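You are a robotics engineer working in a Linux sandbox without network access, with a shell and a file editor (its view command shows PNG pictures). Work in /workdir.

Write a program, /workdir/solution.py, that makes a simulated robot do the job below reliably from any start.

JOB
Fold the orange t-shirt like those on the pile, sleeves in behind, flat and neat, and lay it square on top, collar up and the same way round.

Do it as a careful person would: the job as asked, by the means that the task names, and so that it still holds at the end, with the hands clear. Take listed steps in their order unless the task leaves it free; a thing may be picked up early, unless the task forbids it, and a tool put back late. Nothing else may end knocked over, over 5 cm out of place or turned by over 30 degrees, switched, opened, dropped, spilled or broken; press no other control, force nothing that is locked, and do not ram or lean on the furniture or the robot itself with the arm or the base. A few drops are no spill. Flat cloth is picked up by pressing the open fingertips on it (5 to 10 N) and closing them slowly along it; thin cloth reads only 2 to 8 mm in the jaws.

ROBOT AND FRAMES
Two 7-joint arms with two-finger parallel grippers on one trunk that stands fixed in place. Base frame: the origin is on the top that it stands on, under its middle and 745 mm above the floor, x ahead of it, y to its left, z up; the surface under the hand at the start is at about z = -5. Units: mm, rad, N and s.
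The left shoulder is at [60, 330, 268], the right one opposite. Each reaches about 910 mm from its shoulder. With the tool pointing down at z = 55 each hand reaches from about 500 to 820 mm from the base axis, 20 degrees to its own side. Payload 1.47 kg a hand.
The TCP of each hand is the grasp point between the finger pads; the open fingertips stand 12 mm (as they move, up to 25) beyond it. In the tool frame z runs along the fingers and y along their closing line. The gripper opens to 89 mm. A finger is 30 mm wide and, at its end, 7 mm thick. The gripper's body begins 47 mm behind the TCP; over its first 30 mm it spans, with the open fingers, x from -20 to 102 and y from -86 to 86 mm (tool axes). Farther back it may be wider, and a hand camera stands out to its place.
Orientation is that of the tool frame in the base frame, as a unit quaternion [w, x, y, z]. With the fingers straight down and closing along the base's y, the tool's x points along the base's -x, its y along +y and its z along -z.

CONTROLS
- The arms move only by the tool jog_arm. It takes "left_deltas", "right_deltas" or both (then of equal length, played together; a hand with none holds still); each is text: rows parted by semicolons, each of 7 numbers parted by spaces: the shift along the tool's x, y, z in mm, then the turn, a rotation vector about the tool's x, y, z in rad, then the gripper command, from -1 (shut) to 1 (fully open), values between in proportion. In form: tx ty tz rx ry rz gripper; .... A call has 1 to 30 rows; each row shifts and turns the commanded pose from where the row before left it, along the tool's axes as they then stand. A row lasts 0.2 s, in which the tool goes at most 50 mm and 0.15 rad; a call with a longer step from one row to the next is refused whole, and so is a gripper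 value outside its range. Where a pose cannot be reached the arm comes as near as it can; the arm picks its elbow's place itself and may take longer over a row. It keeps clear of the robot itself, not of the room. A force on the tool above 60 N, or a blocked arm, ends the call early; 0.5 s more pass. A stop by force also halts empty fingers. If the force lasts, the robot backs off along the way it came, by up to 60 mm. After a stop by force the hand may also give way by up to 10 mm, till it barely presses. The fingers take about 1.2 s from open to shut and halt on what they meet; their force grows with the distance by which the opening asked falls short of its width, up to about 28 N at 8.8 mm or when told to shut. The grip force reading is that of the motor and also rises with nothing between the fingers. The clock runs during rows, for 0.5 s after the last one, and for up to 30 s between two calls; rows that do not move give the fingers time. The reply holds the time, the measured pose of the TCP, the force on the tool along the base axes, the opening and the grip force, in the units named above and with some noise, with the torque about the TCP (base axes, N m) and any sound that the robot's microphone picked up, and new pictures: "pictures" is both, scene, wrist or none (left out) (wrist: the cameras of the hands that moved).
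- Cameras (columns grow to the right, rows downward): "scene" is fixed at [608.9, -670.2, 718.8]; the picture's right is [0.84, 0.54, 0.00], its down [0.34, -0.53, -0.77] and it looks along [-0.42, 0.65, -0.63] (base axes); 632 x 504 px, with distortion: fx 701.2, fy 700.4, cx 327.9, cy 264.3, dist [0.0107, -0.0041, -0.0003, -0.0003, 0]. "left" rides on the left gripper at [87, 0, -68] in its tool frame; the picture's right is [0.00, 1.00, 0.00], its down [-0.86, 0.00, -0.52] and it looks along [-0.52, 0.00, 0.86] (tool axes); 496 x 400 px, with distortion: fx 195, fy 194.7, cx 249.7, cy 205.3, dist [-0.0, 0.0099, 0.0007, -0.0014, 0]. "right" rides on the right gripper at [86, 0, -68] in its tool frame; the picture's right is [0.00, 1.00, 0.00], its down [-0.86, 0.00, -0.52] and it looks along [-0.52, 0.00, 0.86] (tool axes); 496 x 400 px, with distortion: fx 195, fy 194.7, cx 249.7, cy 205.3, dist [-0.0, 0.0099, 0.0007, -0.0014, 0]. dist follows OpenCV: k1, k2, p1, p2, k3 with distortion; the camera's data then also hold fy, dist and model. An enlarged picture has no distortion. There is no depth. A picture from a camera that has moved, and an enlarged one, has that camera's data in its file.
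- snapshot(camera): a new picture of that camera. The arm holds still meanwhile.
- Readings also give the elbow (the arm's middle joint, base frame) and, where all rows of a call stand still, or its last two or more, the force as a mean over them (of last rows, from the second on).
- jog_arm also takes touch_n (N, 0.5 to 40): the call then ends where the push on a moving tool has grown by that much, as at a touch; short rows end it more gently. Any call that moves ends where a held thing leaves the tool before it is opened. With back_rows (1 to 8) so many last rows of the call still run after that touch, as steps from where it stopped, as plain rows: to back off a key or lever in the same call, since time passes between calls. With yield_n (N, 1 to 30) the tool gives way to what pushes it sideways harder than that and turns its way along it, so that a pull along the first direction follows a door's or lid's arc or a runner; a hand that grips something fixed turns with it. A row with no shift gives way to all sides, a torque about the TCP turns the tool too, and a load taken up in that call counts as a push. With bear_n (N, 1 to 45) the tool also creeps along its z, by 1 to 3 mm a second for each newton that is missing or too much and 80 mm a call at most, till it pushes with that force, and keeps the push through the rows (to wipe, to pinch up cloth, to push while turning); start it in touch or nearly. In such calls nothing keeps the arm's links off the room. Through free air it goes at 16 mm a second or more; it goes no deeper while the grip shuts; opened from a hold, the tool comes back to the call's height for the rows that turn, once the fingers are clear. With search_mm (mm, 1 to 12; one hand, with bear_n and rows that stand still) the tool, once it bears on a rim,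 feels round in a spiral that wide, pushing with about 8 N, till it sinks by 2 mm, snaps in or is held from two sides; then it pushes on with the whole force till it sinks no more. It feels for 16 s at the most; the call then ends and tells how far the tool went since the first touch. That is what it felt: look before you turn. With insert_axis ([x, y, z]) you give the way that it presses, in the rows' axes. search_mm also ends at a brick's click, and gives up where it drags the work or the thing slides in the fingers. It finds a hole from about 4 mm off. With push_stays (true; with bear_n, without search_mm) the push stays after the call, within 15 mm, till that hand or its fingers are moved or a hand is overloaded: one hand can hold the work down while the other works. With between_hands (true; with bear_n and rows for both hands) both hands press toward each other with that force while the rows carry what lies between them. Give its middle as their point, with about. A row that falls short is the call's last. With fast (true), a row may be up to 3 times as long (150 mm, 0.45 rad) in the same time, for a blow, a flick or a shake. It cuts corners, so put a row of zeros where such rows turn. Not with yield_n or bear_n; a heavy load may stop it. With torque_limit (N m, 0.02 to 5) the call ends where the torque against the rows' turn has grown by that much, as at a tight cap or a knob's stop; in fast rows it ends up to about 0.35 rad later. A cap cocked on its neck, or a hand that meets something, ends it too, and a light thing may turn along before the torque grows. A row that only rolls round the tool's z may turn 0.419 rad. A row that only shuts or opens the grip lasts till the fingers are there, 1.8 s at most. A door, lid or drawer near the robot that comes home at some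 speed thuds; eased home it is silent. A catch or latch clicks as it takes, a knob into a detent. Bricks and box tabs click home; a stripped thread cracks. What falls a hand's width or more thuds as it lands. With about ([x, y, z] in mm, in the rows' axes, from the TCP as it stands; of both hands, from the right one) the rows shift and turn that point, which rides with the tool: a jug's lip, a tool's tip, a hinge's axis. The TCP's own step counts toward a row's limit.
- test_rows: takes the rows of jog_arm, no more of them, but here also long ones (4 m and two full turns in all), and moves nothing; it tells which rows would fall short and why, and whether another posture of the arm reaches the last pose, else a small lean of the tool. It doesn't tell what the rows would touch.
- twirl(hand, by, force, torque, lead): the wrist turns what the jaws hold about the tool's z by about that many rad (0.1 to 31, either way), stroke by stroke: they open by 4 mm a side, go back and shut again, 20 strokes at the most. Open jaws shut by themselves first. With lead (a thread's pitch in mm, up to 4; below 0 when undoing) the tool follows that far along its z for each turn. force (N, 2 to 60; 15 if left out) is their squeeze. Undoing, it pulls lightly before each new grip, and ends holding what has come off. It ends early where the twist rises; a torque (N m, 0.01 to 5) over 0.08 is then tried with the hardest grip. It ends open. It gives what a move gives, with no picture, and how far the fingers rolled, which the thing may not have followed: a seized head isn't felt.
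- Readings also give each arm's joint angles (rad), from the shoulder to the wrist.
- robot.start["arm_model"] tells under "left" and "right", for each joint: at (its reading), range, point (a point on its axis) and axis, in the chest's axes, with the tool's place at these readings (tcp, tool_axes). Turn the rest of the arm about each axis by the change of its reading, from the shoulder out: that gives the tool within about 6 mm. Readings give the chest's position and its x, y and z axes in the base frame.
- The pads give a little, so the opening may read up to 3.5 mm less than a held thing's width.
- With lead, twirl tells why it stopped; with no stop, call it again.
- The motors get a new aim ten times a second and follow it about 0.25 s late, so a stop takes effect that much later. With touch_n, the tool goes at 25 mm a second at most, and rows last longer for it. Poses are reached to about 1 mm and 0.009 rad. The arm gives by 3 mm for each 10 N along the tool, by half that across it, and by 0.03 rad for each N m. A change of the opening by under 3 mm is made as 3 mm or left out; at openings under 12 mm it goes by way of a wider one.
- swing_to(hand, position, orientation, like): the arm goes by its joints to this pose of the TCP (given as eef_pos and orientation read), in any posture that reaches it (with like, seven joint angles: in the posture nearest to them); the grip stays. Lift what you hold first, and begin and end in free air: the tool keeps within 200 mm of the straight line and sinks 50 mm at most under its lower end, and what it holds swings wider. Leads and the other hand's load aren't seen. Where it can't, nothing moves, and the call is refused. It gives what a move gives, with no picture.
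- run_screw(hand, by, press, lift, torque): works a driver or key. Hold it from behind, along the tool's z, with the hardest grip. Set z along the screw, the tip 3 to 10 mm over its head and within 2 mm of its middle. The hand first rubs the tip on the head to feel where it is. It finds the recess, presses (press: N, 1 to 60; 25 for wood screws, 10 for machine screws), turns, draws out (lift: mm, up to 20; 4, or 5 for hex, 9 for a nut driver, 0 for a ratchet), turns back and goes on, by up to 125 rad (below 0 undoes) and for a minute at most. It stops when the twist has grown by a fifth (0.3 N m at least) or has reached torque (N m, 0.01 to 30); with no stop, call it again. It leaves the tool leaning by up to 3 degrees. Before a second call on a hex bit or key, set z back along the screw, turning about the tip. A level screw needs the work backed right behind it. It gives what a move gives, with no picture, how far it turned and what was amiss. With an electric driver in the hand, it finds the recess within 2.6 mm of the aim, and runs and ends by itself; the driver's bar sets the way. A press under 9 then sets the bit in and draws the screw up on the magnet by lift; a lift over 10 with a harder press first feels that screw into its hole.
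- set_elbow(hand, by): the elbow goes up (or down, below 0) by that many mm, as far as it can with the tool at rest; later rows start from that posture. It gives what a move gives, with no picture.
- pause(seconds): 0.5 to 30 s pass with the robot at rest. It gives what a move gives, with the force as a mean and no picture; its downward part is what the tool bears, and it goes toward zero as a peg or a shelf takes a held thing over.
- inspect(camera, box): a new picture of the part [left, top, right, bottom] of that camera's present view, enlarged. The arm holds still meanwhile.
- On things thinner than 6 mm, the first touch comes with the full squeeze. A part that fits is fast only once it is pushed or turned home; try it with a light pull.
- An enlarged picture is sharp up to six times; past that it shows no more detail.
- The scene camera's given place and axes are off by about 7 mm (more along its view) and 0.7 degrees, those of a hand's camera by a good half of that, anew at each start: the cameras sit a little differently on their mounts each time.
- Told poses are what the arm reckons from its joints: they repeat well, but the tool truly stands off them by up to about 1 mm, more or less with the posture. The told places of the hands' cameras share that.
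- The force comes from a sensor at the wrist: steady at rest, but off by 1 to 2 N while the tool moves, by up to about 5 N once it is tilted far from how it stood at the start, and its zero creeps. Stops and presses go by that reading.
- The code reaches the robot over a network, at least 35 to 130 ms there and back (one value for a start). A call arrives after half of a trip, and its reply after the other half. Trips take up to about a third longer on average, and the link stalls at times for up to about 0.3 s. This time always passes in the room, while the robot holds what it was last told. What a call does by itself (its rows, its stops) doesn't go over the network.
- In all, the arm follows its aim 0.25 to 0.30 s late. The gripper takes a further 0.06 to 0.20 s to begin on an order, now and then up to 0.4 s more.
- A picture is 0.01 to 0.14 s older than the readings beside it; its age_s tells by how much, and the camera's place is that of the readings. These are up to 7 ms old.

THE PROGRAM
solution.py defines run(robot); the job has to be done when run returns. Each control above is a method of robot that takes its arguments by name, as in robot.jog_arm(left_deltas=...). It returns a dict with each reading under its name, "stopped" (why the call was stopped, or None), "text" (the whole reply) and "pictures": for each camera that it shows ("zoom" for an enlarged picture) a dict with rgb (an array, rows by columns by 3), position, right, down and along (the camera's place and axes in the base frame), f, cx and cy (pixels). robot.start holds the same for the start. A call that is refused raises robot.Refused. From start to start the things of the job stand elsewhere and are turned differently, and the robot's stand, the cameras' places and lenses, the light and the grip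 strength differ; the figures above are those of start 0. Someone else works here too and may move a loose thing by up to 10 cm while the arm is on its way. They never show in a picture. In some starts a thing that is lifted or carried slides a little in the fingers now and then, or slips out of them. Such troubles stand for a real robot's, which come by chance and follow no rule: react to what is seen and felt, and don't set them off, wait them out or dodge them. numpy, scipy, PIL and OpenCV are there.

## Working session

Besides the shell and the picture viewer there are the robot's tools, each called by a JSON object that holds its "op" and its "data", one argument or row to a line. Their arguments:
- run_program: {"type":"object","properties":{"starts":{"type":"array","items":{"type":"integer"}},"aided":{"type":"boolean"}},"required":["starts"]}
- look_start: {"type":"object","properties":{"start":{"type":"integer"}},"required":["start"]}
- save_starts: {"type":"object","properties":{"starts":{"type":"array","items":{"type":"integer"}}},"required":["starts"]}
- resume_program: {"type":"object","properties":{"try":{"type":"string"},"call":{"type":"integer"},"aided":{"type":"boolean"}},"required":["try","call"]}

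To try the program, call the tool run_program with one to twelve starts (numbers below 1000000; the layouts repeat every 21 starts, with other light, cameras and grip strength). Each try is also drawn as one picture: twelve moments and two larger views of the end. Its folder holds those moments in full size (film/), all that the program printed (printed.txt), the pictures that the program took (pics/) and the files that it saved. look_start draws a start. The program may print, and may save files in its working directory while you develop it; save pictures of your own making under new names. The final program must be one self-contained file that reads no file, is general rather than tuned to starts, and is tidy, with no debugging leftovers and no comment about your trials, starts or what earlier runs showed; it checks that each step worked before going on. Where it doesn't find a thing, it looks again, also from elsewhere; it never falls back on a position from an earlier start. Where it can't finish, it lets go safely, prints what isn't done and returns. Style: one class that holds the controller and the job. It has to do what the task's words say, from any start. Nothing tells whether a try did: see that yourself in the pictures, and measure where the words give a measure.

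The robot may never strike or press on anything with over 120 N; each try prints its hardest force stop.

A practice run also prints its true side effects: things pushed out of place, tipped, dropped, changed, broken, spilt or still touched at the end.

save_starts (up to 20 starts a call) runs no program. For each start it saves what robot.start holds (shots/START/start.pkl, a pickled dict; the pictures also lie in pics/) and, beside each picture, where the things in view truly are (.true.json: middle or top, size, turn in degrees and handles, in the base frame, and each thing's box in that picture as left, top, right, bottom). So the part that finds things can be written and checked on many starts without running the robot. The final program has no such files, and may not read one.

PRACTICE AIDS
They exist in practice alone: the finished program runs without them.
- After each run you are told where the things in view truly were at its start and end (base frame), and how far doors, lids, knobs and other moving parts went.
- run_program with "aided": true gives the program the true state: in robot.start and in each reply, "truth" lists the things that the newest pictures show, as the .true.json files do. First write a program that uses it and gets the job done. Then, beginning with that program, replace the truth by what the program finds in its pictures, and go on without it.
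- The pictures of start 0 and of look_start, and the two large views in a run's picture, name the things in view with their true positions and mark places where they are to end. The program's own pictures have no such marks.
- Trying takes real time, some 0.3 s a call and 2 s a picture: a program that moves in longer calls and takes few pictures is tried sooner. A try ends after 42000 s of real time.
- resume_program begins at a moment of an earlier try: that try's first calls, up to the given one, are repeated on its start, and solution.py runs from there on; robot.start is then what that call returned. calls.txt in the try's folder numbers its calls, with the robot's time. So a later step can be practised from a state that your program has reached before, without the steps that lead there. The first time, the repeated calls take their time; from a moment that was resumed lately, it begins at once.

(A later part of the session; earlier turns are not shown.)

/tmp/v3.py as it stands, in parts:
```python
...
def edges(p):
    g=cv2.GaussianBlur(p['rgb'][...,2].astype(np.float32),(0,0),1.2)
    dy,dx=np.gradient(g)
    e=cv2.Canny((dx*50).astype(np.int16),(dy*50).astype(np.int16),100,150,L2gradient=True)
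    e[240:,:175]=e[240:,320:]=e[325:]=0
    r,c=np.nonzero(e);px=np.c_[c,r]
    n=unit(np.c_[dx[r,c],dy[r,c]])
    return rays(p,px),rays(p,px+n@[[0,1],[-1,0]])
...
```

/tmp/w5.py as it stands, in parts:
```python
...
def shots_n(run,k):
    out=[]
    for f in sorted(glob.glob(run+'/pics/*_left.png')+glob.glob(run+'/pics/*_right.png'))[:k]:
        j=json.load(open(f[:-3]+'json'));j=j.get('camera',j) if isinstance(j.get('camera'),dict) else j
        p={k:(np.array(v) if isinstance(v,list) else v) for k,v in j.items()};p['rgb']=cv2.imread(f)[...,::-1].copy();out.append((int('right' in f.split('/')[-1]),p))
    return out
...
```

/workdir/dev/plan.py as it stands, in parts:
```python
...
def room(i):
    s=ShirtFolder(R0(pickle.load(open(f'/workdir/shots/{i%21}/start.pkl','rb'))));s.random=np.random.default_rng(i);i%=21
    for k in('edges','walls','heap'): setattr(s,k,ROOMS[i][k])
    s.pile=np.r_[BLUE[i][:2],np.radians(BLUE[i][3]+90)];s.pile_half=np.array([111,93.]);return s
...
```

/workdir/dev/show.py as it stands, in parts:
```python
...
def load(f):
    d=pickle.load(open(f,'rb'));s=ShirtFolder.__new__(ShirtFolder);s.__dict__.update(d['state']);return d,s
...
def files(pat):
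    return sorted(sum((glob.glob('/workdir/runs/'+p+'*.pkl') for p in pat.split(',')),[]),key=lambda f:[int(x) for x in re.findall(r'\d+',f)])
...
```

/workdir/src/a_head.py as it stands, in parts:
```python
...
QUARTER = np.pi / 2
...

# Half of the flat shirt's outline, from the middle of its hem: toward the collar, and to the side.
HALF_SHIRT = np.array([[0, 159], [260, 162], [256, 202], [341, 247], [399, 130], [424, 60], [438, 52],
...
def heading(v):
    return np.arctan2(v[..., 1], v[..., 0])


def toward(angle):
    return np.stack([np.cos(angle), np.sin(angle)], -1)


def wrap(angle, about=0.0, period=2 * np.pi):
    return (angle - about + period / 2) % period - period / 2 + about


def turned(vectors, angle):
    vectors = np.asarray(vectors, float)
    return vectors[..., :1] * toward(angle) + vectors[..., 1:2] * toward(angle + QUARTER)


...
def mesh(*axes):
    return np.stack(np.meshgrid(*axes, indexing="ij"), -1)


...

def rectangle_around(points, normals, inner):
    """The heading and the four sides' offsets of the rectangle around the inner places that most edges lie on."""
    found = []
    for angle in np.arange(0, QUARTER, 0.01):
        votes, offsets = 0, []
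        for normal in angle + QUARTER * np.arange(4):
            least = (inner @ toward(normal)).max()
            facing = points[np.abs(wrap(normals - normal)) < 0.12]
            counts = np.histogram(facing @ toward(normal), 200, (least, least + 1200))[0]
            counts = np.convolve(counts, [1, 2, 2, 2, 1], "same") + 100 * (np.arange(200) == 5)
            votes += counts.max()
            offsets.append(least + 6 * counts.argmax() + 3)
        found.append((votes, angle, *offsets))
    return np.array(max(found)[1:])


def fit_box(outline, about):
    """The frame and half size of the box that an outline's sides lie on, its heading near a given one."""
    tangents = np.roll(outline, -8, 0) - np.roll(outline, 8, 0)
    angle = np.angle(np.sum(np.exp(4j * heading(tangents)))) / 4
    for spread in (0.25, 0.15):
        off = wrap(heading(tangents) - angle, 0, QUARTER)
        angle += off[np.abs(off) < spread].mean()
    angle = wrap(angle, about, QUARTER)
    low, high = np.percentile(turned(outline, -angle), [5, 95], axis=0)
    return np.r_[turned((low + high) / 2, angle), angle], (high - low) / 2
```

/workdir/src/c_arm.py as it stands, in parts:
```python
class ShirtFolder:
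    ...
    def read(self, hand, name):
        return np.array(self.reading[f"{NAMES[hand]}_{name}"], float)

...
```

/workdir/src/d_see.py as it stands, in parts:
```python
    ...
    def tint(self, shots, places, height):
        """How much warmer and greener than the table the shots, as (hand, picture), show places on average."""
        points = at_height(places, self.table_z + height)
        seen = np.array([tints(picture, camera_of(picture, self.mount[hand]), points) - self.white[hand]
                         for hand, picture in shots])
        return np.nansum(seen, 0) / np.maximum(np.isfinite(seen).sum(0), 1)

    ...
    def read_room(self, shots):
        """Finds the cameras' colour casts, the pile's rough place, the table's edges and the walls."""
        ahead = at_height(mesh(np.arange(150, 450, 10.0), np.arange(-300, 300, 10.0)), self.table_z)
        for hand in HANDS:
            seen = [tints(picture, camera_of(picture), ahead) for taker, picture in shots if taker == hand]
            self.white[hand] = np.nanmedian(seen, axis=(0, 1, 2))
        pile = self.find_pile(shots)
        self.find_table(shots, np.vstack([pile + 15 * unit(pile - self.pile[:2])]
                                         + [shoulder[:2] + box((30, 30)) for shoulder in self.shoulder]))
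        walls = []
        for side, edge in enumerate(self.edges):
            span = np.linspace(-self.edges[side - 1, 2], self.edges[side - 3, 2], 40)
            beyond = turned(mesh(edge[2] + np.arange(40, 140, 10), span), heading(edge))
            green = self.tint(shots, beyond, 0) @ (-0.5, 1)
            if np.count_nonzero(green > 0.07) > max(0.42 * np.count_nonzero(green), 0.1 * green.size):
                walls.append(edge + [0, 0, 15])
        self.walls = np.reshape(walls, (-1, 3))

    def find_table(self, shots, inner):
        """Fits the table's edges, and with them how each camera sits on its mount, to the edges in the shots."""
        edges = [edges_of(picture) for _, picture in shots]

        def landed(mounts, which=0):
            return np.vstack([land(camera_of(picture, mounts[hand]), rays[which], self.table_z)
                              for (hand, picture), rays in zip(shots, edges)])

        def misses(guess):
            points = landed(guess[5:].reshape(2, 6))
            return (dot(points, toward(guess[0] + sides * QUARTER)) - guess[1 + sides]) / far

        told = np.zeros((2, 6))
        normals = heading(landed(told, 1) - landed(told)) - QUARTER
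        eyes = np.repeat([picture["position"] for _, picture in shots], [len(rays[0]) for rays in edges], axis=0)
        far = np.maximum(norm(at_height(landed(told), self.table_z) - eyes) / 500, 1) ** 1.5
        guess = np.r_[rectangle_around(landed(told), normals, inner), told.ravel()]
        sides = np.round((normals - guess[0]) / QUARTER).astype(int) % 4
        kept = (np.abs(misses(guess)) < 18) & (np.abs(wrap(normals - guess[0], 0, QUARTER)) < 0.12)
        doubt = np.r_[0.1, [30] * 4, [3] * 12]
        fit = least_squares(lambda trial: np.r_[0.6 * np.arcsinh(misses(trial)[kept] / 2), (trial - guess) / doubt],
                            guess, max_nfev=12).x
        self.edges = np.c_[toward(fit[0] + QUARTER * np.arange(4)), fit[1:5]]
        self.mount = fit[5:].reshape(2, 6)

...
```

View /workdir/dev/m.png

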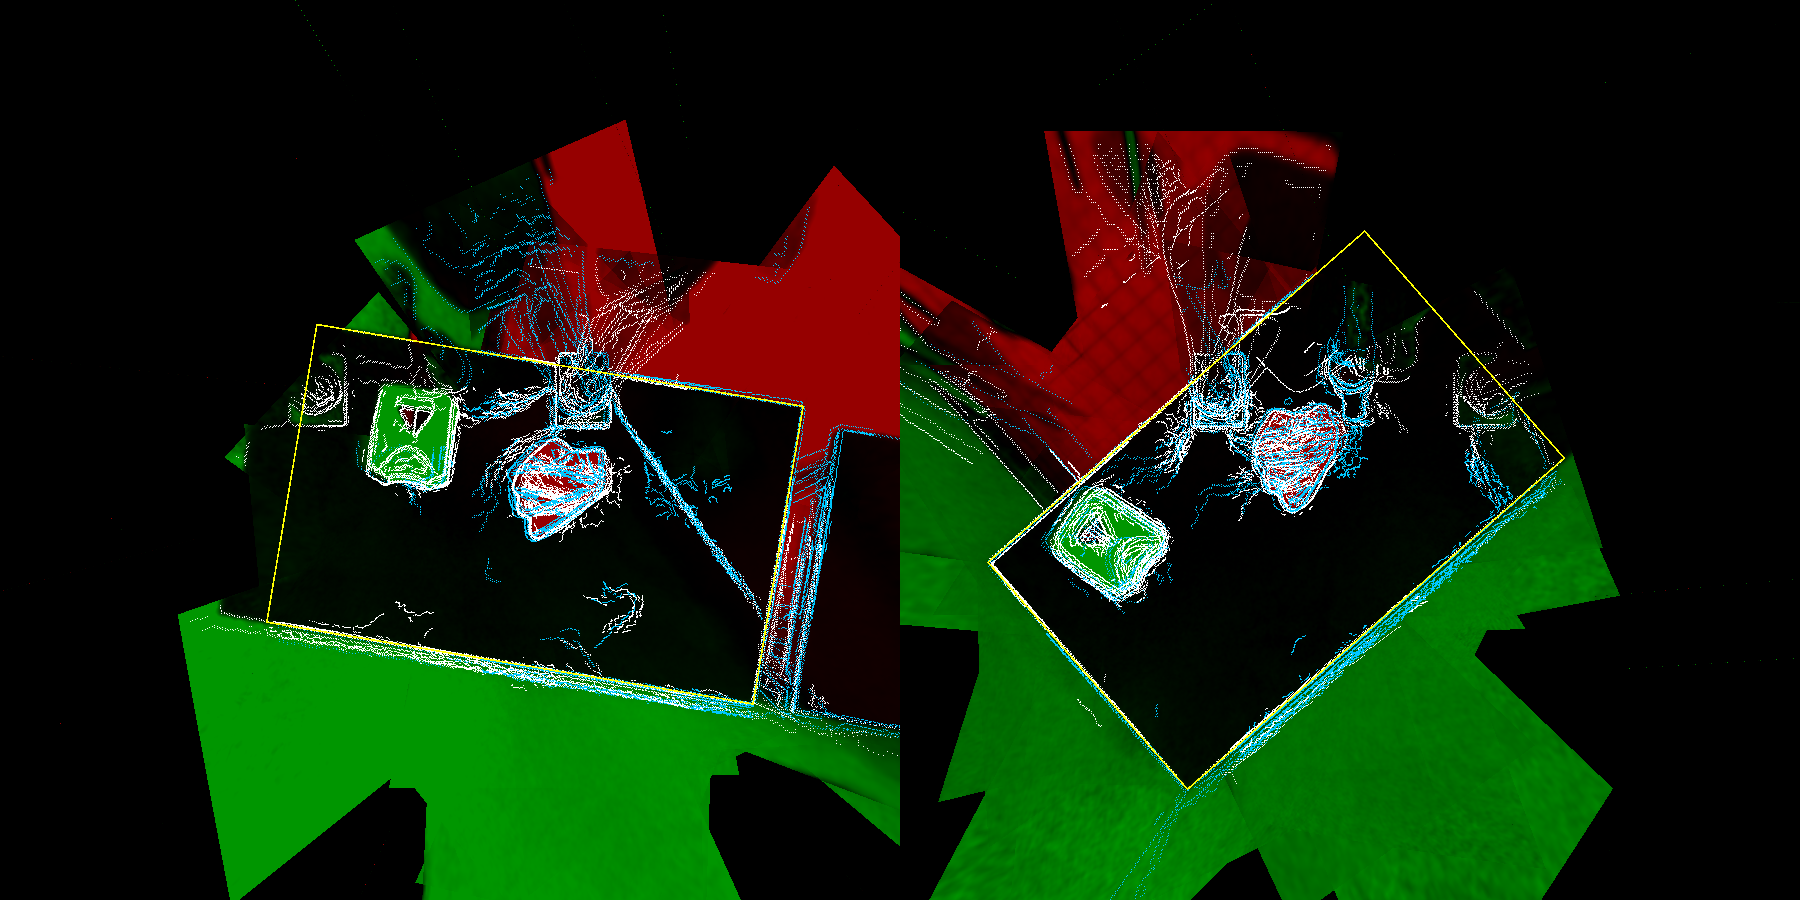

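```bash
cd /workdir && cp -r src old/src_080 && cat dev/ed.py && python3 - <<'E'
import re
p='src/a_head.py';s=open(p).read()
a=s.index('def rectangle_around');b=s.index('def fit_box')
s=s[:a]+'''def table_around(points, normals, inner):
    """The heading and the four sides' offsets of the table top, under the inner places, that most edges lie on."""
    found, middles = [], np.arange(-900, 901, 6)
    for angle in np.arange(0, np.pi, 0.01):
        votes, middle = 0, []
        for normal, half in zip((angle, angle + QUARTER), TABLE_HALF):
            facing = np.cos(normals - normal)
            inward = (points @ toward(normal) - half * np.sign(facing))[np.abs(facing) > 0.993]
            counts = np.convolve(np.histogram(inward, len(middles), (-903, 903))[0], [1, 2, 2, 2, 1], "same")
            counts[np.abs(inner @ toward(normal) - middles[:, None]).max(1) > half + 10] = -len(points)
            votes += counts.max()
            middle.append(middles[counts.argmax()])
        found.append((votes, angle, *(TABLE_HALF + middle), *(TABLE_HALF - middle)))
    return np.array(max(found)[1:])


'''+s[b:]
s=s.replace('''# Half of the flat shirt's outline''','''# Half the size of the table top, which stands in a corner of the room.
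TABLE_HALF = np.array([678.0, 378.0])

# Half of the flat shirt's outline''')
open(p,'w').write(s)
p='src/d_see.py';s=open(p).read()
a=s.index('        walls = []');b=s.index('    def find_table')
s=s[:a]+'''        green = np.zeros(4)
        for side, edge in enumerate(self.edges):
            span = np.linspace(-self.edges[side - 1, 2], self.edges[side - 3, 2], 40)
            beyond = self.tint(shots, turned(mesh(edge[2] + np.arange(20, 140, 10), span), heading(edge)), 0) @ (-0.5, 1)
            green[side] = beyond.sum() / (np.count_nonzero(beyond) + 20)
        self.walls = self.edges[green > np.maximum(np.roll(green, 2), -0.05)] + (0, 0, 15)

'''+s[b:]
s=s.replace('rectangle_around','table_around')
s=s.replace('''"""Finds the cameras' colour casts, the pile's rough place, the table's edges and the walls."""''','''"""Finds the cameras' colour casts, the pile's rough place, the table's edges and the green walls beyond."""''')
open(p,'w').write(s)
E
awk 'length>120{print FILENAME": "FNR}' src/[a-y]*.py
cat > /tmp/w6.py <<'E'
import sys;sys.path.insert(0,'/workdir/dev');sys.path.insert(0,'/tmp')
from w5 import *
done=set();R=[];part=int(sys.argv[1])
for f in files('0[4-9][0-9]*/01_')[::-1]:
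    run=f.rsplit('/',1)[0];n=int(run.split('start')[1])
    if n in done or n%2!=part: continue
    try: d,s=load(f);sh=shots_n(run,12 if n>60000 else 10);assert len(sh)>=10 and len(s.edges)==4 and s.white.shape==(2,2)
    except Exception: continue
    done.add(n);L={}
    def prof(frame,event,arg):
        if event=='return' and frame.f_code.co_name=='read_room': L.update(frame.f_locals)
    out=[];z=s.table_z;m0=s.mount.copy();s.mount=np.zeros((2,6));s.edges=np.zeros((0,3))
    for s.table_z in (-5,z):
        sys.setprofile(prof);s.read_room(sh);sys.setprofile(None)
        out.append(str(sorted((round(float(wrap(heading(w),.8)),1),int(w[2])) for w in s.walls)))
    print(f"{n%21:2d} {n:6d}",*out,(s.edges[:2,2]+s.edges[2:,2]).round(),np.sort(L['green']),f"{np.abs(s.mount-m0).max():.1f}",flush=True)
E
(OMP_NUM_THREADS=1 python3 /tmp/w6.py 0 >/tmp/o0 & OMP_NUM_THREADS=1 python3 /tmp/w6.py 1 > /tmp/o1; wait); sort -n /tmp/o0 /tmp/o1
```

```text
def sub(f,a,b):
    f='/workdir/'+f;s=open(f).read();assert a in s,a;open(f,'w').write(s.replace(a,b))
def span(f,a,b,new):
    f='/workdir/'+f;s=open(f).read();i=s.index(a);j=s.index(b,i+1) if b else len(s);open(f,'w').write(s[:i]+new+s[j:])
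src/d_see.py: 70
 0    147 [(-1.4, 991), (0.2, 698)] [(-1.4, 991), (0.2, 698)] [1361.  759.] [-0.18 -0.07  0.23  0.24] 0.0
 0    189 [(-1.4, 991), (0.2, 700)] [(-1.4, 991), (0.2, 700)] [1362.  758.] [-0.2  -0.07  0.16  0.18] 0.0
 0  21000 [(-1.4, 987), (0.2, 699)] [(-1.4, 987), (0.2, 699)] [1356.  757.] [-0.17 -0.13  0.17  0.18] 0.0
 0  63000 [(-1.4, 988), (0.2, 700)] [(-1.4, 988), (0.2, 700)] [1353.  754.] [-0.22 -0.08  0.16  0.16] 0.0
 1    148 [(1.5, 572), (3.1, 233)] [(1.5, 572), (3.1, 232)] [1358.  758.] [-0.24 -0.11  0.11  0.12] 0.0
 1    169 [(1.5, 571), (3.1, 230)] [(1.5, 570), (3.1, 229)] [1351.  754.] [-0.19 -0.12  0.12  0.14] 0.0
 1    190 [(1.5, 571), (3.1, 230)] [(1.5, 571), (3.1, 229)] [1352.  755.] [-0.25 -0.08  0.18  0.19] 0.2
 1    211 [(1.5, 572), (3.1, 233)] [(1.5, 572), (3.1, 233)] [1356.  758.] [-0.26 -0.1   0.13  0.14] 0.1
 1    232 [(1.5, 568), (3.1, 229)] [(1.5, 567), (3.1, 229)] [1351.  755.] [-0.22 -0.08  0.1   0.11] 0.3
 1  42001 [(1.5, 574), (3.1, 229)] [(1.5, 574), (3.1, 228)] [1355.  755.] [-0.21 -0.12  0.14  0.15] 0.0
 2    170 [(-0.9, 1016), (0.7, 535)] [(-0.9, 1016), (0.7, 535)] [1357.  756.] [-0.19 -0.08  0.15  0.15] 0.0
 2    191 [(-0.8, 1015), (0.7, 532)] [(-0.8, 1015), (0.7, 532)] [1359.  757.] [-0.28 -0.09  0.21  0.21] 0.0
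 2    212 [(-0.9, 1011), (0.7, 533)] [(-0.9, 1011), (0.7, 534)] [1350.  753.] [-0.23  0.    0.19  0.2 ] 0.0
 2    233 [(-0.8, 1015), (0.7, 533)] [(-0.8, 1015), (0.7, 533)] [1362.  759.] [-0.18 -0.06  0.15  0.15] 0.1
 2  21002 [(-0.8, 1016), (0.7, 532)] [(-0.8, 1016), (0.7, 532)] [1363.  759.] [-0.26 -0.04  0.14  0.15] 0.0
 2  21023 [(-0.8, 1012), (0.7, 533)] [(-0.8, 1012), (0.7, 534)] [1359.  756.] [-0.12  0.    0.15  0.15] 0.0
 2  42002 [(-0.9, 1017), (0.7, 537)] [(-0.9, 1017), (0.7, 537)] [1358.  757.] [-0.21 -0.1   0.16  0.16] 0.0
 2  63002 [(-0.8, 1014), (0.7, 533)] [(-0.8, 1015), (0.7, 533)] [1358.  757.] [-0.12 -0.03  0.19  0.19] 0.0
 3    150 [(1.5, 778), (3.1, 282)] [(1.5, 777), (3.1, 281)] [1355.  756.] [-0.23 -0.09  0.09  0.15] 0.1
 3    171 [(1.5, 779), (3.1, 281)] [(1.5, 779), (3.1, 280)] [1355.  756.] [-0.21 -0.1   0.09  0.17] 0.1
 3    192 [(1.5, 780), (3.1, 281)] [(1.5, 779), (3.1, 280)] [1353.  754.] [-0.2  -0.12  0.12  0.21] 0.0
 3    213 [(1.5, 783), (3.1, 287)] [(1.5, 782), (3.1, 286)] [1362.  760.] [-0.23 -0.09  0.09  0.19] 0.0
 3    234 [(1.5, 782), (3.1, 283)] [(1.5, 781), (3.1, 282)] [1358.  757.] [-0.21 -0.1   0.09  0.16] 0.0
 3  42003 [(1.5, 781), (3.1, 284)] [(1.5, 779), (3.1, 283)] [1358.  758.] [-0.19 -0.07  0.09  0.15] 0.0
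 4    151 [(-1.6, 803), (-0.1, 722)] [(-1.6, 803), (-0.1, 723)] [1357.  756.] [-0.19 -0.08  0.16  0.16] 0.0
 4  42004 [(-1.6, 805), (-0.1, 720)] [(-1.6, 806), (-0.1, 720)] [1357.  757.] [-0.28 -0.13  0.22  0.23] 0.0
 5    152 [(0.7, 968), (2.3, 412)] [(0.7, 968), (2.3, 411)] [1381.  767.] [-0.26 -0.04  0.1   0.15] 0.2
 5    173 [(0.7, 964), (2.3, 411)] [(0.7, 964), (2.3, 410)] [1369.  762.] [-0.17 -0.05  0.1   0.16] 0.4
 5    194 [(0.7, 962), (2.3, 401)] [(0.7, 961), (2.3, 399)] [1379.  759.] [-0.27 -0.05  0.12  0.15] 3.7
 5    215 [(0.7, 963), (2.3, 402)] [(0.7, 963), (2.3, 400)] [1376.  761.] [-0.18 -0.    0.19  0.24] 6.5
 5    236 [(0.7, 967), (2.3, 415)] [(0.7, 966), (2.3, 414)] [1381.  768.] [-0.18 -0.06  0.07  0.12] 2.3
 5  21005 [(0.7, 961), (2.3, 402)] [(0.7, 961), (2.3, 400)] [1382.  761.] [-0.27 -0.02  0.16  0.21] 2.1
 5  63005 [(0.7, 962), (2.3, 404)] [(0.7, 962), (2.3, 403)] [1374.  759.] [-0.21 -0.05  0.16  0.19] 3.5
 6    153 [(-0.9, 1046), (0.7, 531)] [(-0.9, 1046), (0.7, 531)] [1354.  756.] [-0.2  -0.    0.12  0.12] 0.0
 6    195 [(-0.9, 1047), (0.7, 530)] [(-0.9, 1047), (0.7, 530)] [1359.  757.] [-0.15 -0.04  0.19  0.21] 0.0
 6    216 [(-0.9, 1046), (0.7, 528)] [(-0.9, 1046), (0.7, 528)] [1355.  756.] [-0.22 -0.07  0.19  0.19] 0.0
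 6    237 [(-0.9, 1044), (0.7, 524)] [(-0.9, 1043), (0.7, 524)] [1349.  754.] [-0.28 -0.01  0.16  0.16] 0.0
 6  21006 [(-0.9, 1047), (0.7, 525)] [(-0.9, 1047), (0.7, 525)] [1355.  756.] [-0.2  -0.02  0.21  0.21] 0.0
 6  63006 [(-0.9, 1044), (0.7, 533)] [(-0.9, 1044), (0.7, 533)] [1364.  757.] [-0.16 -0.13  0.19  0.19] 0.0
 7    154 [(1.4, 838), (3.0, 238)] [(1.4, 837), (3.0, 238)] [1357.  756.] [-0.21 -0.09  0.11  0.19] 0.1
 7    217 [(1.4, 836), (3.0, 239)] [(1.4, 835), (3.0, 238)] [1356.  756.] [-0.18 -0.14  0.1   0.21] 0.0
 7  21007 [(1.4, 837), (3.0, 241)] [(1.4, 837), (3.0, 241)] [1357.  757.] [-0.19 -0.08  0.14  0.2 ] 0.1
 8    176 [(1.4, 841), (3.0, 237)] [(1.4, 841), (3.0, 238)] [1354.  755.] [-0.23 -0.08  0.1   0.19] 0.1
 8    197 [(1.4, 843), (3.0, 238)] [(1.4, 843), (3.0, 238)] [1355.  757.] [-0.18 -0.11  0.11  0.2 ] 0.0
 8  42008 [(1.4, 849), (3.0, 239)] [(1.4, 849), (3.0, 239)] [1358.  756.] [-0.14 -0.04  0.11  0.17] 0.1
 9    156 [(-1.6, 805), (-0.1, 721)] [(-1.6, 804), (-0.1, 721)] [1357.  757.] [-0.22 -0.14  0.17  0.18] 0.0
 9  21009 [(-1.6, 804), (-0.1, 723)] [(-1.6, 804), (-0.1, 722)] [1355.  755.] [-0.17 -0.07  0.13  0.15] 0.0
 9  42009 [(-1.6, 802), (-0.1, 721)] [(-1.6, 802), (-0.1, 721)] [1356.  757.] [-0.3  -0.14  0.17  0.18] 0.0
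10    157 [(1.8, 541), (3.3, 222)] [(1.8, 542), (3.4, 222)] [1355.  758.] [-0.26 -0.1   0.16  0.17] 0.1
10    178 [(1.8, 546), (3.3, 221)] [(1.8, 546), (3.3, 221)] [1359.  758.] [-0.23 -0.11  0.15  0.17] 0.1
10    199 [(1.8, 541), (3.3, 223)] [(1.8, 541), (3.3, 224)] [1355.  758.] [-0.2  -0.04  0.18  0.21] 0.0
10    241 [(1.8, 544), (3.3, 219)] [(1.8, 545), (3.3, 220)] [1353.  756.] [-0.17 -0.08  0.11  0.13] 0.0
10  42010 [(1.8, 541), (3.4, 219)] [(1.8, 542), (3.4, 219)] [1354.  755.] [-0.22 -0.06  0.11  0.15] 0.0
11  42011 [(1.4, 933), (3.0, 234)] [(1.4, 933), (3.0, 234)] [1357.  757.] [-0.3  -0.18  0.15  0.19] 0.0
11  63011 [(1.4, 931), (3.0, 234)] [(1.4, 931), (3.0, 233)] [1357.  757.] [-0.17 -0.    0.12  0.19] 0.0
12    159 [(1.5, 554), (3.1, 263)] [(1.5, 554), (3.1, 263)] [1360.  759.] [-0.22 -0.13  0.13  0.15] 0.0
12    180 [(1.5, 552), (3.1, 259)] [(1.5, 552), (3.1, 259)] [1353.  756.] [-0.21 -0.07  0.12  0.15] 0.0
12    201 [(1.5, 558), (3.1, 263)] [(1.5, 557), (3.1, 262)] [1360.  760.] [-0.21 -0.07  0.1   0.13] 0.1
12    222 [(1.5, 554), (3.1, 262)] [(1.5, 554), (3.1, 262)] [1357.  759.] [-0.22 -0.11  0.15  0.15] 0.1
12    243 [(1.5, 553), (3.1, 257)] [(1.5, 552), (3.1, 256)] [1350.  754.] [-0.17 -0.06  0.16  0.16] 0.1
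12  21012 [(1.5, 558), (3.1, 262)] [(1.5, 558), (3.1, 262)] [1361.  760.] [-0.25 -0.12  0.1   0.11] 0.1
12  63012 [(1.5, 554), (3.1, 261)] [(1.5, 553), (3.1, 261)] [1356.  758.] [-0.16 -0.05  0.12  0.17] 0.2
13  21013 [(1.5, 774), (3.1, 215)] [(1.5, 775), (3.1, 216)] [1354.  756.] [-0.23 -0.09  0.15  0.21] 0.0
14    161 [(1.0, 944), (2.6, 361)] [(1.0, 944), (2.6, 361)] [1353.  757.] [-0.23 -0.03  0.11  0.13] 0.0
14    182 [(1.0, 944), (2.6, 358)] [(1.0, 945), (2.6, 359)] [1357.  757.] [-0.34 -0.07  0.15  0.19] 0.1
14    203 [(1.0, 942), (2.6, 360)] [(1.0, 943), (2.6, 361)] [1359.  758.] [-0.2  -0.04  0.13  0.19] 0.0
14    224 [(1.0, 947), (2.6, 361)] [(1.0, 947), (2.6, 362)] [1362.  760.] [-0.23 -0.03  0.15  0.21] 0.0
14    245 [(1.0, 946), (2.6, 362)] [(1.0, 946), (2.6, 363)] [1358.  759.] [-0.35 -0.05  0.17  0.2 ] 0.0
14  42014 [(1.0, 944), (2.6, 357)] [(1.0, 944), (2.6, 357)] [1358.  757.] [-0.24 -0.08  0.11  0.17] 0.4
14  63014 [(1.0, 946), (2.6, 363)] [(1.0, 946), (2.6, 363)] [1365.  761.] [-0.18 -0.05  0.13  0.17] 0.0
15    183 [(-0.8, 920), (0.8, 536)] [(-0.8, 919), (0.8, 536)] [1362.  759.] [-0.24 -0.09  0.21  0.22] 0.0
15    225 [(-0.8, 918), (0.8, 533)] [(-0.8, 918), (0.8, 532)] [1353.  756.] [-0.17  0.    0.13  0.14] 0.1
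15    246 [(-0.8, 920), (0.8, 533)] [(-0.8, 919), (0.8, 533)] [1362.  759.] [-0.29 -0.08  0.16  0.18] 0.0
15  42015 [(-0.8, 920), (0.8, 536)] [(-0.8, 920), (0.8, 536)] [1359.  758.] [-0.29  0.03  0.17  0.18] 0.0
15  63015 [(-0.8, 919), (0.8, 538)] [(-0.8, 919), (0.8, 537)] [1354.  758.] [-0.17  0.    0.15  0.15] 0.0
16    184 [(-1.6, 901), (-0.0, 679)] [(-1.6, 902), (-0.0, 679)] [1358.  758.] [-0.35 -0.11  0.16  0.18] 0.0
16    205 [(-1.6, 905), (-0.0, 679)] [(-1.6, 905), (-0.0, 679)] [1357.  757.] [-0.31 -0.12  0.16  0.16] 0.0
16    226 [(-1.6, 903), (-0.0, 681)] [(-1.6, 903), (-0.0, 681)] [1358.  759.] [-0.26 -0.1   0.12  0.13] 0.0
16    247 [(-1.6, 904), (-0.0, 681)] [(-1.6, 904), (-0.0, 682)] [1357.  757.] [-0.22 -0.08  0.12  0.13] 0.1
16  42016 [(-1.6, 903), (-0.0, 680)] [(-1.6, 904), (-0.0, 680)] [1358.  758.] [-0.19 -0.11  0.19  0.19] 0.1
16  63016 [(-1.6, 897), (-0.0, 683)] [(-1.6, 897), (-0.0, 683)] [1353.  755.] [-0.06 -0.05  0.2   0.21] 0.0
17  21017 [(-1.4, 861), (0.2, 702)] [(-1.4, 862), (0.2, 703)] [1354.  755.] [-0.21 -0.05  0.18  0.19] 0.0
17  63017 [(-1.4, 861), (0.2, 703)] [(-1.4, 861), (0.2, 704)] [1357.  756.] [-0.18 -0.06  0.13  0.14] 0.0
18    165 [(-1.7, 483), (-0.2, 712)] [(-1.7, 483), (-0.2, 712)] [1356.  756.] [-0.25 -0.1   0.13  0.14] 0.2
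18    186 [(-1.7, 482), (-0.2, 710)] [(-1.7, 483), (-0.2, 711)] [1355.  755.] [-0.24 -0.1   0.15  0.2 ] 0.3
18    207 [(-1.7, 480), (-0.2, 712)] [(-1.7, 480), (-0.2, 713)] [1354.  754.] [-0.28 -0.12  0.18  0.19] 0.6
18    228 [(-1.7, 483), (-0.2, 713)] [(-1.7, 483), (-0.2, 713)] [1356.  755.] [-0.19 -0.07  0.2   0.21] 0.5
18    249 [(-1.7, 485), (-0.2, 713)] [(-1.7, 486), (-0.2, 714)] [1357.  756.] [-0.18 -0.06  0.12  0.16] 0.2
18  21018 [(-1.7, 481), (-0.2, 711)] [(-1.7, 482), (-0.2, 711)] [1354.  755.] [-0.3  -0.13  0.09  0.13] 0.1
18  63018 [(-1.7, 482), (-0.2, 712)] [(-1.7, 482), (-0.2, 713)] [1354.  755.] [-0.21 -0.16  0.08  0.2 ] 0.1
19    187 [(1.5, 631), (3.0, 264)] [(1.5, 631), (3.0, 264)] [1357.  758.] [-0.2  -0.07  0.15  0.17] 0.1
19    229 [(1.5, 629), (3.0, 265)] [(1.5, 630), (3.0, 265)] [1354.  758.] [-0.19 -0.06  0.15  0.16] 0.0
19    250 [(1.5, 626), (3.0, 261)] [(1.5, 626), (3.0, 261)] [1351.  754.] [-0.22 -0.07  0.15  0.17] 0.1
19  21019 [(1.5, 632), (3.0, 266)] [(1.5, 632), (3.0, 266)] [1361.  758.] [-0.27 -0.09  0.1   0.14] 0.1
19  63019 [(1.5, 633), (3.0, 267)] [(1.5, 633), (3.0, 267)] [1362.  760.] [-0.21 -0.09  0.09  0.14] 0.1
20     20 [(1.5, 525), (3.1, 244)] [(1.5, 525), (3.1, 244)] [1357.  758.] [-0.25 -0.09  0.15  0.16] 0.0
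```

```bash
cd /workdir && python3 - <<'E'
import sys;sys.path.insert(0,'dev');from ed import *
sub('src/d_see.py','''            beyond = self.tint(shots, turned(mesh(edge[2] + np.arange(20, 140, 10), span), heading(edge)), 0) @ (-0.5, 1)
            green[side] = beyond.sum() / (np.count_nonzero(beyond) + 20)
''','''            beyond = turned(mesh(edge[2] + np.arange(20, 140, 10), span), heading(edge))
            seen = self.tint(shots, beyond, 0) @ (-0.5, 1)
            green[side] = seen.sum() / (np.count_nonzero(seen) + 20)
''')
E
for n in 63018 63019 63014; do echo == $n; grep -E "TROUBLE|LIES|SITE|HOLD|TIGHT|SLID|PACKET|LOOK" runs/080_start$n/log.txt | cut -c1-170 | head -75; done
```

```text
== 63018
#17 [66s t=None] LOOK 01_see_pile z=-10.0 None
#17 [240s t=None] SITE folding_site cost=210 [612.69 281.08   3.45] 98s
#17 [323s t=None] SITE folding_site cost=212 [505.79 -84.77   2.12] 83s
#19 [349s t=None] LOOK 02_spread z=-10.0 None
#19 [421s t=None] SITE staging_site cost=17 [298.53 265.85   5.9 ] 72s
#19 [427s t=None] SITE trail_out cost=2 [ 390.   -180.      1.18] 6s
#19 [427s t=None] HOLD room=28 cost=0 1:[406.0, 222.0] yaw=-0.4 tilt=0.00,0.00 j3=0.0
#29 [915s t=None] LOOK 03_trail_out z=-10.0 None
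#29 [915s t=None] HOLD room=31 cost=0 0:[577.0, 237.0] yaw=1.3 tilt=0.00,0.00 j3=0.0 1:[459.0, -159.0] yaw=1.3 tilt=0.00,0.00 j3=0.0
#40 [1448s t=None] LOOK 04_free_hem z=-10.0 None
#40 [1474s t=None] SITE folding_site cost=175 [506.34 -55.97   2.09] 25s
#40 [1474s t=None] HOLD room=17 cost=11 0:[392.0, 416.0] yaw=-2.1 tilt=0.09,0.51 j3=-0.5 1:[258.0, 174.0] yaw=1.0 tilt=0.05,0.50 j3=0.3
#53 [1912s t=None] LOOK 05_turn_over z=-10.0 None
#53 [1912s t=None] LIES 0 True miss=18 sur=6 up=False [496.22 -62.49   2.06]
#53 [1914s t=None] LIES 0 True miss=18 sur=6 up=False [496.2  -62.4    2.06]
#53 [1914s t=None] HOLD room=22 cost=5 1:[370.0, -112.0] yaw=2.0 tilt=0.00,0.51 j3=0.0 0:[142.0, 141.0] yaw=-1.1 tilt=0.04,0.58 j3=-1.1
#64 [2077s t=None] LOOK 06_fold z=-10.0 None
#64 [2077s t=None] LIES 1 True miss=10 sur=7 up=False [497.74 -63.14   2.07]
#64 [2078s t=None] HOLD room=12 cost=14 1:[627.0, 30.0] yaw=2.1 tilt=0.01,0.54 j3=1.0 0:[504.0, 340.0] yaw=-1.1 tilt=0.07,0.55 j3=-0.7
#75 [2280s t=None] LOOK 07_fold z=-10.0 None
#75 [2280s t=None] LIES 2 True miss=5 sur=9 up=False [490.65 -68.23   2.06]
#75 [2281s t=None] HOLD room=15 cost=14 1:[234.0, 258.0] yaw=0.5 tilt=0.18,0.43 j3=-0.1 0:[365.0, 329.0] yaw=0.7 tilt=0.20,0.46 j3=0.0
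#86 [2539s t=None] LOOK 08_fold z=-10.0 None
#86 [2539s t=None] LIES 3 True miss=30 sur=6 up=True [495.76 -84.66   2.06]
#86 [2539s t=None] PACKET [263. 121.] -0.93 over [-15.  15.] jut 7 lack 17 edges [273. 160. 241.  72.]
#88 [2542s t=None] LOOK 09_see_pile z=-10.0 None
#88 [2546s t=None] HOLD room=8 cost=17 0:[522.0, 23.0] yaw=-1.1 tilt=0.42,0.41 j3=0.1 1:[395.0, -47.0] yaw=2.1 tilt=0.39,0.39 j3=0.8
#100 [3128s t=None] LOOK 10_see_packet z=-10.0 None
#100 [3129s t=None] HOLD room=13 cost=9 0:[182.0, -89.0] yaw=-0.1 tilt=0.08,0.08 j3=-0.0
#112 [3530s t=None] LOOK 11_see_packet z=-10.0 None
#112 [3530s t=None] PACKET [-3. -5.] -0.10 over [-2. 20.] jut 6 lack 13 edges [ -8.  10.  -1. -23.]
#112 [3541s t=None] HOLD room=-18 cost=195 0:[198.0, -18.0] yaw=-0.2 tilt=0.42,0.41 j3=0.0 1:[161.0, -171.0] yaw=-0.2 tilt=0.23,0.27 j3=0.1
#112 [3541s t=None] TROUBLE shift: the arms have no room for the next step
#115 [3551s t=None] LOOK 12_see_packet z=-10.0 None
#115 [3552s t=None] HOLD room=13 cost=9 0:[181.0, -88.0] yaw=-0.1 tilt=0.09,0.09 j3=-0.1
#126 [3772s t=None] LOOK 13_see_packet z=-10.0 None
#126 [3772s t=None] PACKET [-2. -5.] -0.12 over [-1. 21.] jut 5 lack 12 edges [ -8.  10.  -2. -24.]
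#126 [3781s t=None] HOLD room=-19 cost=201 0:[200.0, -18.0] yaw=-0.2 tilt=0.42,0.41 j3=0.0 1:[161.0, -172.0] yaw=-0.2 tilt=0.23,0.27 j3=-0.0
#126 [3781s t=None] TROUBLE shift: the arms have no room for the next step
#130 [3791s t=None] LOOK 14_see_packet z=-10.0 None
#130 [3792s t=None] HOLD room=14 cost=9 0:[181.0, -89.0] yaw=-0.1 tilt=0.09,0.09 j3=-0.1
#142 [4022s t=None] LOOK 15_see_packet z=-10.0 None
#142 [4022s t=None] PACKET [-3. -4.] -0.12 over [-0. 21.] jut 6 lack 12 edges [ -8.  11.  -3. -24.]
#142 [4030s t=None] HOLD room=-19 cost=204 0:[200.0, -18.0] yaw=-0.2 tilt=0.42,0.41 j3=-0.0 1:[161.0, -172.0] yaw=-0.2 tilt=0.23,0.27 j3=-0.1
#142 [4030s t=None] TROUBLE shift: the arms have no room for the next step
#146 [4039s t=None] LOOK 16_see_packet z=-10.0 None
#146 [4040s t=None] HOLD room=13 cost=9 0:[181.0, -89.0] yaw=-0.1 tilt=0.09,0.09 j3=-0.0
#159 [4217s t=None] LOOK 17_see_packet z=-10.0 None
#159 [4217s t=None] PACKET [-3. -4.] -0.12 over [ 1. 21.] jut 6 lack 12 edges [ -8.  12.  -3. -24.]
#159 [4225s t=None] HOLD room=-19 cost=205 0:[200.0, -18.0] yaw=-0.3 tilt=0.41,0.39 j3=0.0 1:[161.0, -172.0] yaw=-0.3 tilt=0.23,0.27 j3=-0.1
#159 [4225s t=None] TROUBLE shift: the arms have no room for the next step
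#162 [4233s t=None] LOOK 18_see_packet z=-10.0 None
#162 [4234s t=None] HOLD room=14 cost=9 0:[182.0, -89.0] yaw=-0.1 tilt=0.09,0.09 j3=-0.0
#175 [4412s t=None] LOOK 19_see_packet z=-10.0 None
#175 [4412s t=None] PACKET [-3. -4.] -0.12 over [ 3. 21.] jut 6 lack 13 edges [ -6.  12.  -3. -23.]
#175 [4420s t=None] HOLD room=-19 cost=202 0:[200.0, -16.0] yaw=-0.3 tilt=0.41,0.40 j3=-0.0 1:[160.0, -171.0] yaw=-0.3 tilt=0.23,0.27 j3=0.0
#175 [4420s t=None] TROUBLE shift: the arms have no room for the next step
#178 [4428s t=None] LOOK 20_see_packet z=-10.0 None
#178 [4429s t=None] HOLD room=14 cost=9 0:[182.0, -88.0] yaw=-0.1 tilt=0.10,0.10 j3=-0.1
#189 [4613s t=None] LOOK 21_see_packet z=-10.0 None
#189 [4613s t=None] PACKET [-2. -4.] -0.12 over [ 3. 22.] jut 6 lack 13 edges [ -6.  13.  -4. -24.]
#189 [4613s t=None] TROUBLE fold_and_stack: the folded shirt does not come to lie square on the pile
#191 [4632s t=624.5] SITE folding_site cost=183 [506.79 -82.77   2.1 ] 17s
#193 [4647s t=None] LOOK 22_spread z=-10.0 None
#193 [4663s t=None] SITE staging_site cost=19 [268.03 247.09   5.83] 16s
#193 [4672s t=None] SITE trail_out cost=28 [ 462.78 -127.99    1.4 ] 8s
#193 [4672s t=None] HOLD room=5 cost=22 1:[247.0, -211.0] yaw=2.1 tilt=0.29,0.29 j3=0.2
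#196 [4702s t=674.7] TIGHT [190.  -5. 394.]
#198 [4765s t=680.7] TIGHT [190.  -3. 394.]
#199 [4774s t=681.7] TIGHT [190.  -8. 394.]
#201 [4833s t=687.6] TIGHT [190.  -3. 394.]
#202 [4842s t=688.7] TIGHT [190. -12. 395.]
#209 [4986s t=None] LOOK 23_trail_out z=-10.0 None
#209 [4986s t=None] HOLD room=35 cost=0 0:[560.0, 292.0] yaw=1.6 tilt=0.00,0.00 j3=0.0 1:[571.0, -91.0] yaw=1.6 tilt=0.00,0.00 j3=0.0
#220 [5228s t=None] LOOK 24_free_hem z=-10.0 None
== 63019
#20 [74s t=None] LOOK 01_see_pile z=-4.9 None
#20 [253s t=None] SITE folding_site cost=351 [ 330.   -390.      1.77] 83s
#20 [253s t=None] SLIDE [286.59 160.03   3.61] to [375.73 205.35   3.61]
#20 [253s t=None] HOLD room=20 cost=1 0:[143.0, 87.0] yaw=0.5 tilt=0.38,0.38 j3=0.0
#26 [300s t=None] LOOK 02_see_pile z=-4.9 None
#26 [301s t=None] SLID [4.64 8.58 0.06]
#26 [385s t=None] SITE folding_site cost=402 [ 328.44 -389.68    1.78] 84s
#29 [407s t=None] LOOK 03_spread z=-4.9 None
#29 [473s t=None] SITE staging_site cost=81 [323.14  44.18   4.36] 65s
#29 [523s t=None] SITE trail_out cost=23 [  41.05 -104.46    5.9 ] 50s
#29 [523s t=None] HOLD room=19 cost=2 0:[140.0, -86.0] yaw=-0.8 tilt=0.00,0.00 j3=0.0
#39 [900s t=None] LOOK 04_trail_out z=-4.9 None
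#39 [916s t=None] SITE staging_site cost=95 [327.66  51.55   4.33] 16s
#39 [917s t=None] HOLD room=12 cost=15 1:[458.0, -294.0] yaw=2.6 tilt=0.06,0.06 j3=-0.7 0:[70.0, -142.0] yaw=-0.7 tilt=0.22,0.22 j3=0.5
#50 [1437s t=None] LOOK 05_free_hem z=-4.9 None
#50 [1467s t=None] SITE folding_site cost=404 [ 323.15 -396.98    1.71] 30s
#50 [1471s t=None] HOLD room=11 cost=28 0:[483.0, -61.0] yaw=-3.7 tilt=0.05,0.20 j3=0.5 1:[248.0, 77.0] yaw=-0.6 tilt=0.03,0.45 j3=-0.8
#62 [1907s t=None] LOOK 06_turn_over z=-4.9 None
#62 [1907s t=None] LIES 0 True miss=20 sur=15 up=False [ 305.46 -399.69    1.72]
#62 [1910s t=None] LIES 0 True miss=22 sur=13 up=False [ 305.37 -399.55    1.73]
#62 [1911s t=None] HOLD room=11 cost=30 1:[163.0, -400.0] yaw=-1.4 tilt=0.10,0.61 j3=-1.1 0:[45.0, -91.0] yaw=-1.4 tilt=0.10,0.56 j3=-0.3
#72 [2076s t=None] LOOK 07_fold z=-4.9 None
#72 [2076s t=None] LIES 1 True miss=20 sur=17 up=False [ 314.41 -398.64    1.76]
#72 [2076s t=None] HOLD room=12 cost=13 1:[452.0, -355.0] yaw=-1.4 tilt=0.05,0.55 j3=0.7 0:[459.0, -51.0] yaw=-1.4 tilt=0.04,0.44 j3=0.3
#83 [2251s t=None] LOOK 08_fold z=-4.9 None
#83 [2251s t=None] LIES 2 True miss=8 sur=18 up=False [ 316.7  -394.45    1.79]
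#83 [2251s t=None] HOLD room=22 cost=1 1:[131.0, -31.0] yaw=1.8 tilt=0.00,0.55 j3=0.0
#91 [2409s t=None] LOOK 09_fold z=-4.9 None
#91 [2409s t=None] LIES 3 False miss=11 sur=126 up=False [ 296.29 -282.64    1.75]
#91 [2409s t=None] LIES 2 True miss=13 sur=11 up=False [ 311.4  -395.73    1.72]
#91 [2410s t=None] HOLD room=11 cost=34 0:[188.0, -5.0] yaw=0.3 tilt=0.11,0.21 j3=0.4 1:[323.0, 12.0] yaw=0.3 tilt=0.23,0.51 j3=0.0
#102 [2683s t=None] LOOK 10_fold z=-4.9 None
#104 [2685s t=None] LOOK 11_fold z=-4.9 None
#104 [2685s t=None] LIES 3 True miss=31 sur=14 up=True [ 315.51 -421.93    1.75]
#104 [2685s t=None] PACKET [349. 434.] 1.22 over [14. 12.] jut 5 lack 19 edges [356. 452. 336. 391.]
#107 [2691s t=None] LOOK 12_see_pile z=-4.9 None
#107 [2721s t=None] HOLD room=32 cost=0 1:[283.0, -244.0] yaw=0.2 tilt=0.42,0.42 j3=0.0
#117 [3081s t=None] LOOK 13_see_packet z=-4.9 None
#117 [3081s t=None] PACKET [235. 291.] 0.92 over [17. 12.] jut 5 lack 18 edges [253. 311. 207. 238.]
#117 [3084s t=None] HOLD room=22 cost=10 1:[397.0, -177.0] yaw=1.5 tilt=0.41,0.40 j3=-0.0 0:[254.0, -160.0] yaw=-1.7 tilt=0.34,0.24 j3=-0.2
#129 [3570s t=None] LOOK 14_see_packet z=-4.9 None
#129 [3570s t=None] HOLD room=29 cost=0 1:[373.0, 208.0] yaw=0.5 tilt=0.00,0.00 j3=0.0
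#139 [3777s t=None] LOOK 15_see_packet z=-4.9 None
#139 [3777s t=None] PACKET [-4. -1.] -0.00 over [17. 20.] jut 8 lack 8 edges [  6.   9. -11. -11.]
#139 [3777s t=None] SLIDE [381.34 213.4    3.67] to [286.59 160.03   3.61]
#139 [3777s t=None] HOLD room=26 cost=0 0:[520.0, 295.0] yaw=0.5 tilt=0.38,0.38 j3=0.0
#145 [3813s t=None] LOOK 16_slide_pile z=-4.9 None
#145 [3813s t=None] SLID [8.09 1.74 0.01]
#145 [3813s t=None] SLIDE [294.68 161.77   3.62] to [286.59 160.03   3.61]
#145 [3813s t=None] SLID [8.09 1.74 0.01]
== 63014
#18 [63s t=None] LOOK 01_see_pile z=-8.0 None
#18 [225s t=None] SITE folding_site cost=286 [377.72 322.49   4.32] 82s
#18 [225s t=None] SLIDE [395.87 400.96   2.89] to [420.63 497.85   2.89]
#18 [225s t=None] HOLD room=27 cost=0 1:[360.0, 262.0] yaw=1.3 tilt=0.38,0.38 j3=0.0
#24 [264s t=None] LOOK 02_see_pile z=-8.0 None
#24 [264s t=None] SLID [-0.9  -2.86  0.  ]
#24 [348s t=None] SITE folding_site cost=235 [382.4  311.73   4.32] 84s
#27 [366s t=None] LOOK 03_spread z=-8.0 None
#27 [442s t=None] SITE staging_site cost=53 [478.13 165.94   2.89] 75s
#27 [486s t=None] SITE trail_out cost=19 [403.97 240.44   4.48] 44s
#27 [487s t=None] HOLD room=21 cost=1 1:[61.0, 147.0] yaw=2.7 tilt=0.00,0.00 j3=0.0
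#28 [511s t=140.6] TROUBLE free_hem: there is no free way for the arms
#32 [519s t=None] LOOK 04_spread z=-8.0 None
#32 [579s t=None] SITE staging_site cost=63 [304.56 -34.47   1.95] 60s
#32 [599s t=None] SITE trail_out cost=33 [540.83 273.18   3.66] 19s
#32 [599s t=None] HOLD room=19 cost=4 1:[60.0, 146.0] yaw=-0.6 tilt=0.17,0.17 j3=-0.0
#44 [1059s t=None] LOOK 05_trail_out z=-8.0 None
#44 [1075s t=None] SITE staging_site cost=28 [356.64 -35.11   2.06] 15s
#44 [1076s t=None] HOLD room=23 cost=4 1:[132.0, 57.0] yaw=0.7 tilt=0.11,0.11 j3=-0.3 0:[464.0, 301.0] yaw=0.6 tilt=0.11,0.11 j3=-0.7
#55 [1606s t=None] LOOK 06_free_hem z=-8.0 None
#55 [1624s t=None] SITE folding_site cost=178 [390.   330.     4.32] 18s
#55 [1625s t=None] HOLD room=18 cost=5 1:[178.0, -85.0] yaw=0.3 tilt=0.04,0.36 j3=-0.2 0:[440.0, 4.0] yaw=0.3 tilt=0.00,0.49 j3=-0.1
#68 [2047s t=None] LOOK 07_turn_over z=-8.0 None
#68 [2047s t=None] LIES 0 True miss=13 sur=12 up=False [394.81 318.64   4.33]
#68 [2049s t=None] LIES 0 True miss=11 sur=10 up=False [393.1  319.42   4.33]
#68 [2049s t=None] HOLD room=14 cost=8 0:[521.0, 253.0] yaw=1.2 tilt=0.06,0.55 j3=0.1 1:[405.0, -90.0] yaw=1.1 tilt=0.00,0.52 j3=0.0
#78 [2196s t=None] LOOK 08_fold z=-8.0 None
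#78 [2196s t=None] LIES 1 True miss=16 sur=11 up=False [395.73 318.4    4.31]
#78 [2196s t=None] HOLD room=1 cost=42 0:[237.0, 362.0] yaw=-2.0 tilt=0.02,0.55 j3=0.4 1:[87.0, 57.0] yaw=1.3 tilt=0.08,0.60 j3=-0.6
#90 [2358s t=None] LOOK 09_fold z=-8.0 None
#90 [2358s t=None] LIES 2 True miss=8 sur=26 up=False [390.85 322.92   4.32]
#90 [2358s t=None] HOLD room=35 cost=0 1:[359.0, -26.0] yaw=1.2 tilt=0.00,0.55 j3=0.0
#97 [2504s t=None] LOOK 10_fold z=-8.0 None
#99 [2506s t=None] LOOK 11_fold z=-8.0 None
#99 [2506s t=None] LIES 3 False miss=9 sur=116 up=False [335.1  207.02   4.25]
#99 [2506s t=None] LIES 2 True miss=7 sur=13 up=False [393.66 317.5    4.24]
#99 [2507s t=None] HOLD room=12 cost=23 0:[266.0, -84.0] yaw=-0.5 tilt=0.24,0.48 j3=0.0 1:[136.0, -7.0] yaw=-0.5 tilt=0.18,0.35 j3=-0.8
#111 [2745s t=None] LOOK 12_fold z=-8.0 None
#111 [2745s t=None] LIES 3 True miss=15 sur=1 up=True [400.87 334.32   4.24]
#111 [2745s t=None] PACKET [ -1. 247.] -1.80 over [-7.  4.] jut 2 lack 11 edges [ -2. 280.   6. 225.]
#113 [2748s t=None] LOOK 13_see_pile z=-8.0 None
#113 [2751s t=None] HOLD room=19 cost=4 1:[305.0, 297.0] yaw=1.1 tilt=0.42,0.46 j3=0.0 0:[428.0, 233.0] yaw=1.1 tilt=0.42,0.42 j3=-0.2
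#127 [3293s t=None] LOOK 14_see_packet z=-8.0 None
#127 [3293s t=None] HOLD room=31 cost=0 0:[410.0, 498.0] yaw=-0.2 tilt=0.00,0.00 j3=0.0
#136 [3640s t=None] LOOK 15_see_packet z=-8.0 None
#136 [3640s t=None] PACKET [1. 7.] 0.00 over [ 3. 11.] jut 6 lack 13 edges [ 3. 13.  0.  2.]
#136 [3640s t=None] SLIDE [419.87 495.3    2.89] to [395.87 400.96   2.89]
#136 [3640s t=None] HOLD room=23 cost=2 0:[455.0, 634.0] yaw=-1.8 tilt=0.30,0.30 j3=-0.1
#142 [3674s t=None] LOOK 16_slide_pile z=-8.0 None
#142 [3674s t=None] SLID [5.44 5.56 0.05]
#142 [3674s t=None] SLIDE [401.31 406.53   2.94] to [395.87 400.96   2.89]
#142 [3674s t=None] SLID [5.44 5.56 0.05]
```

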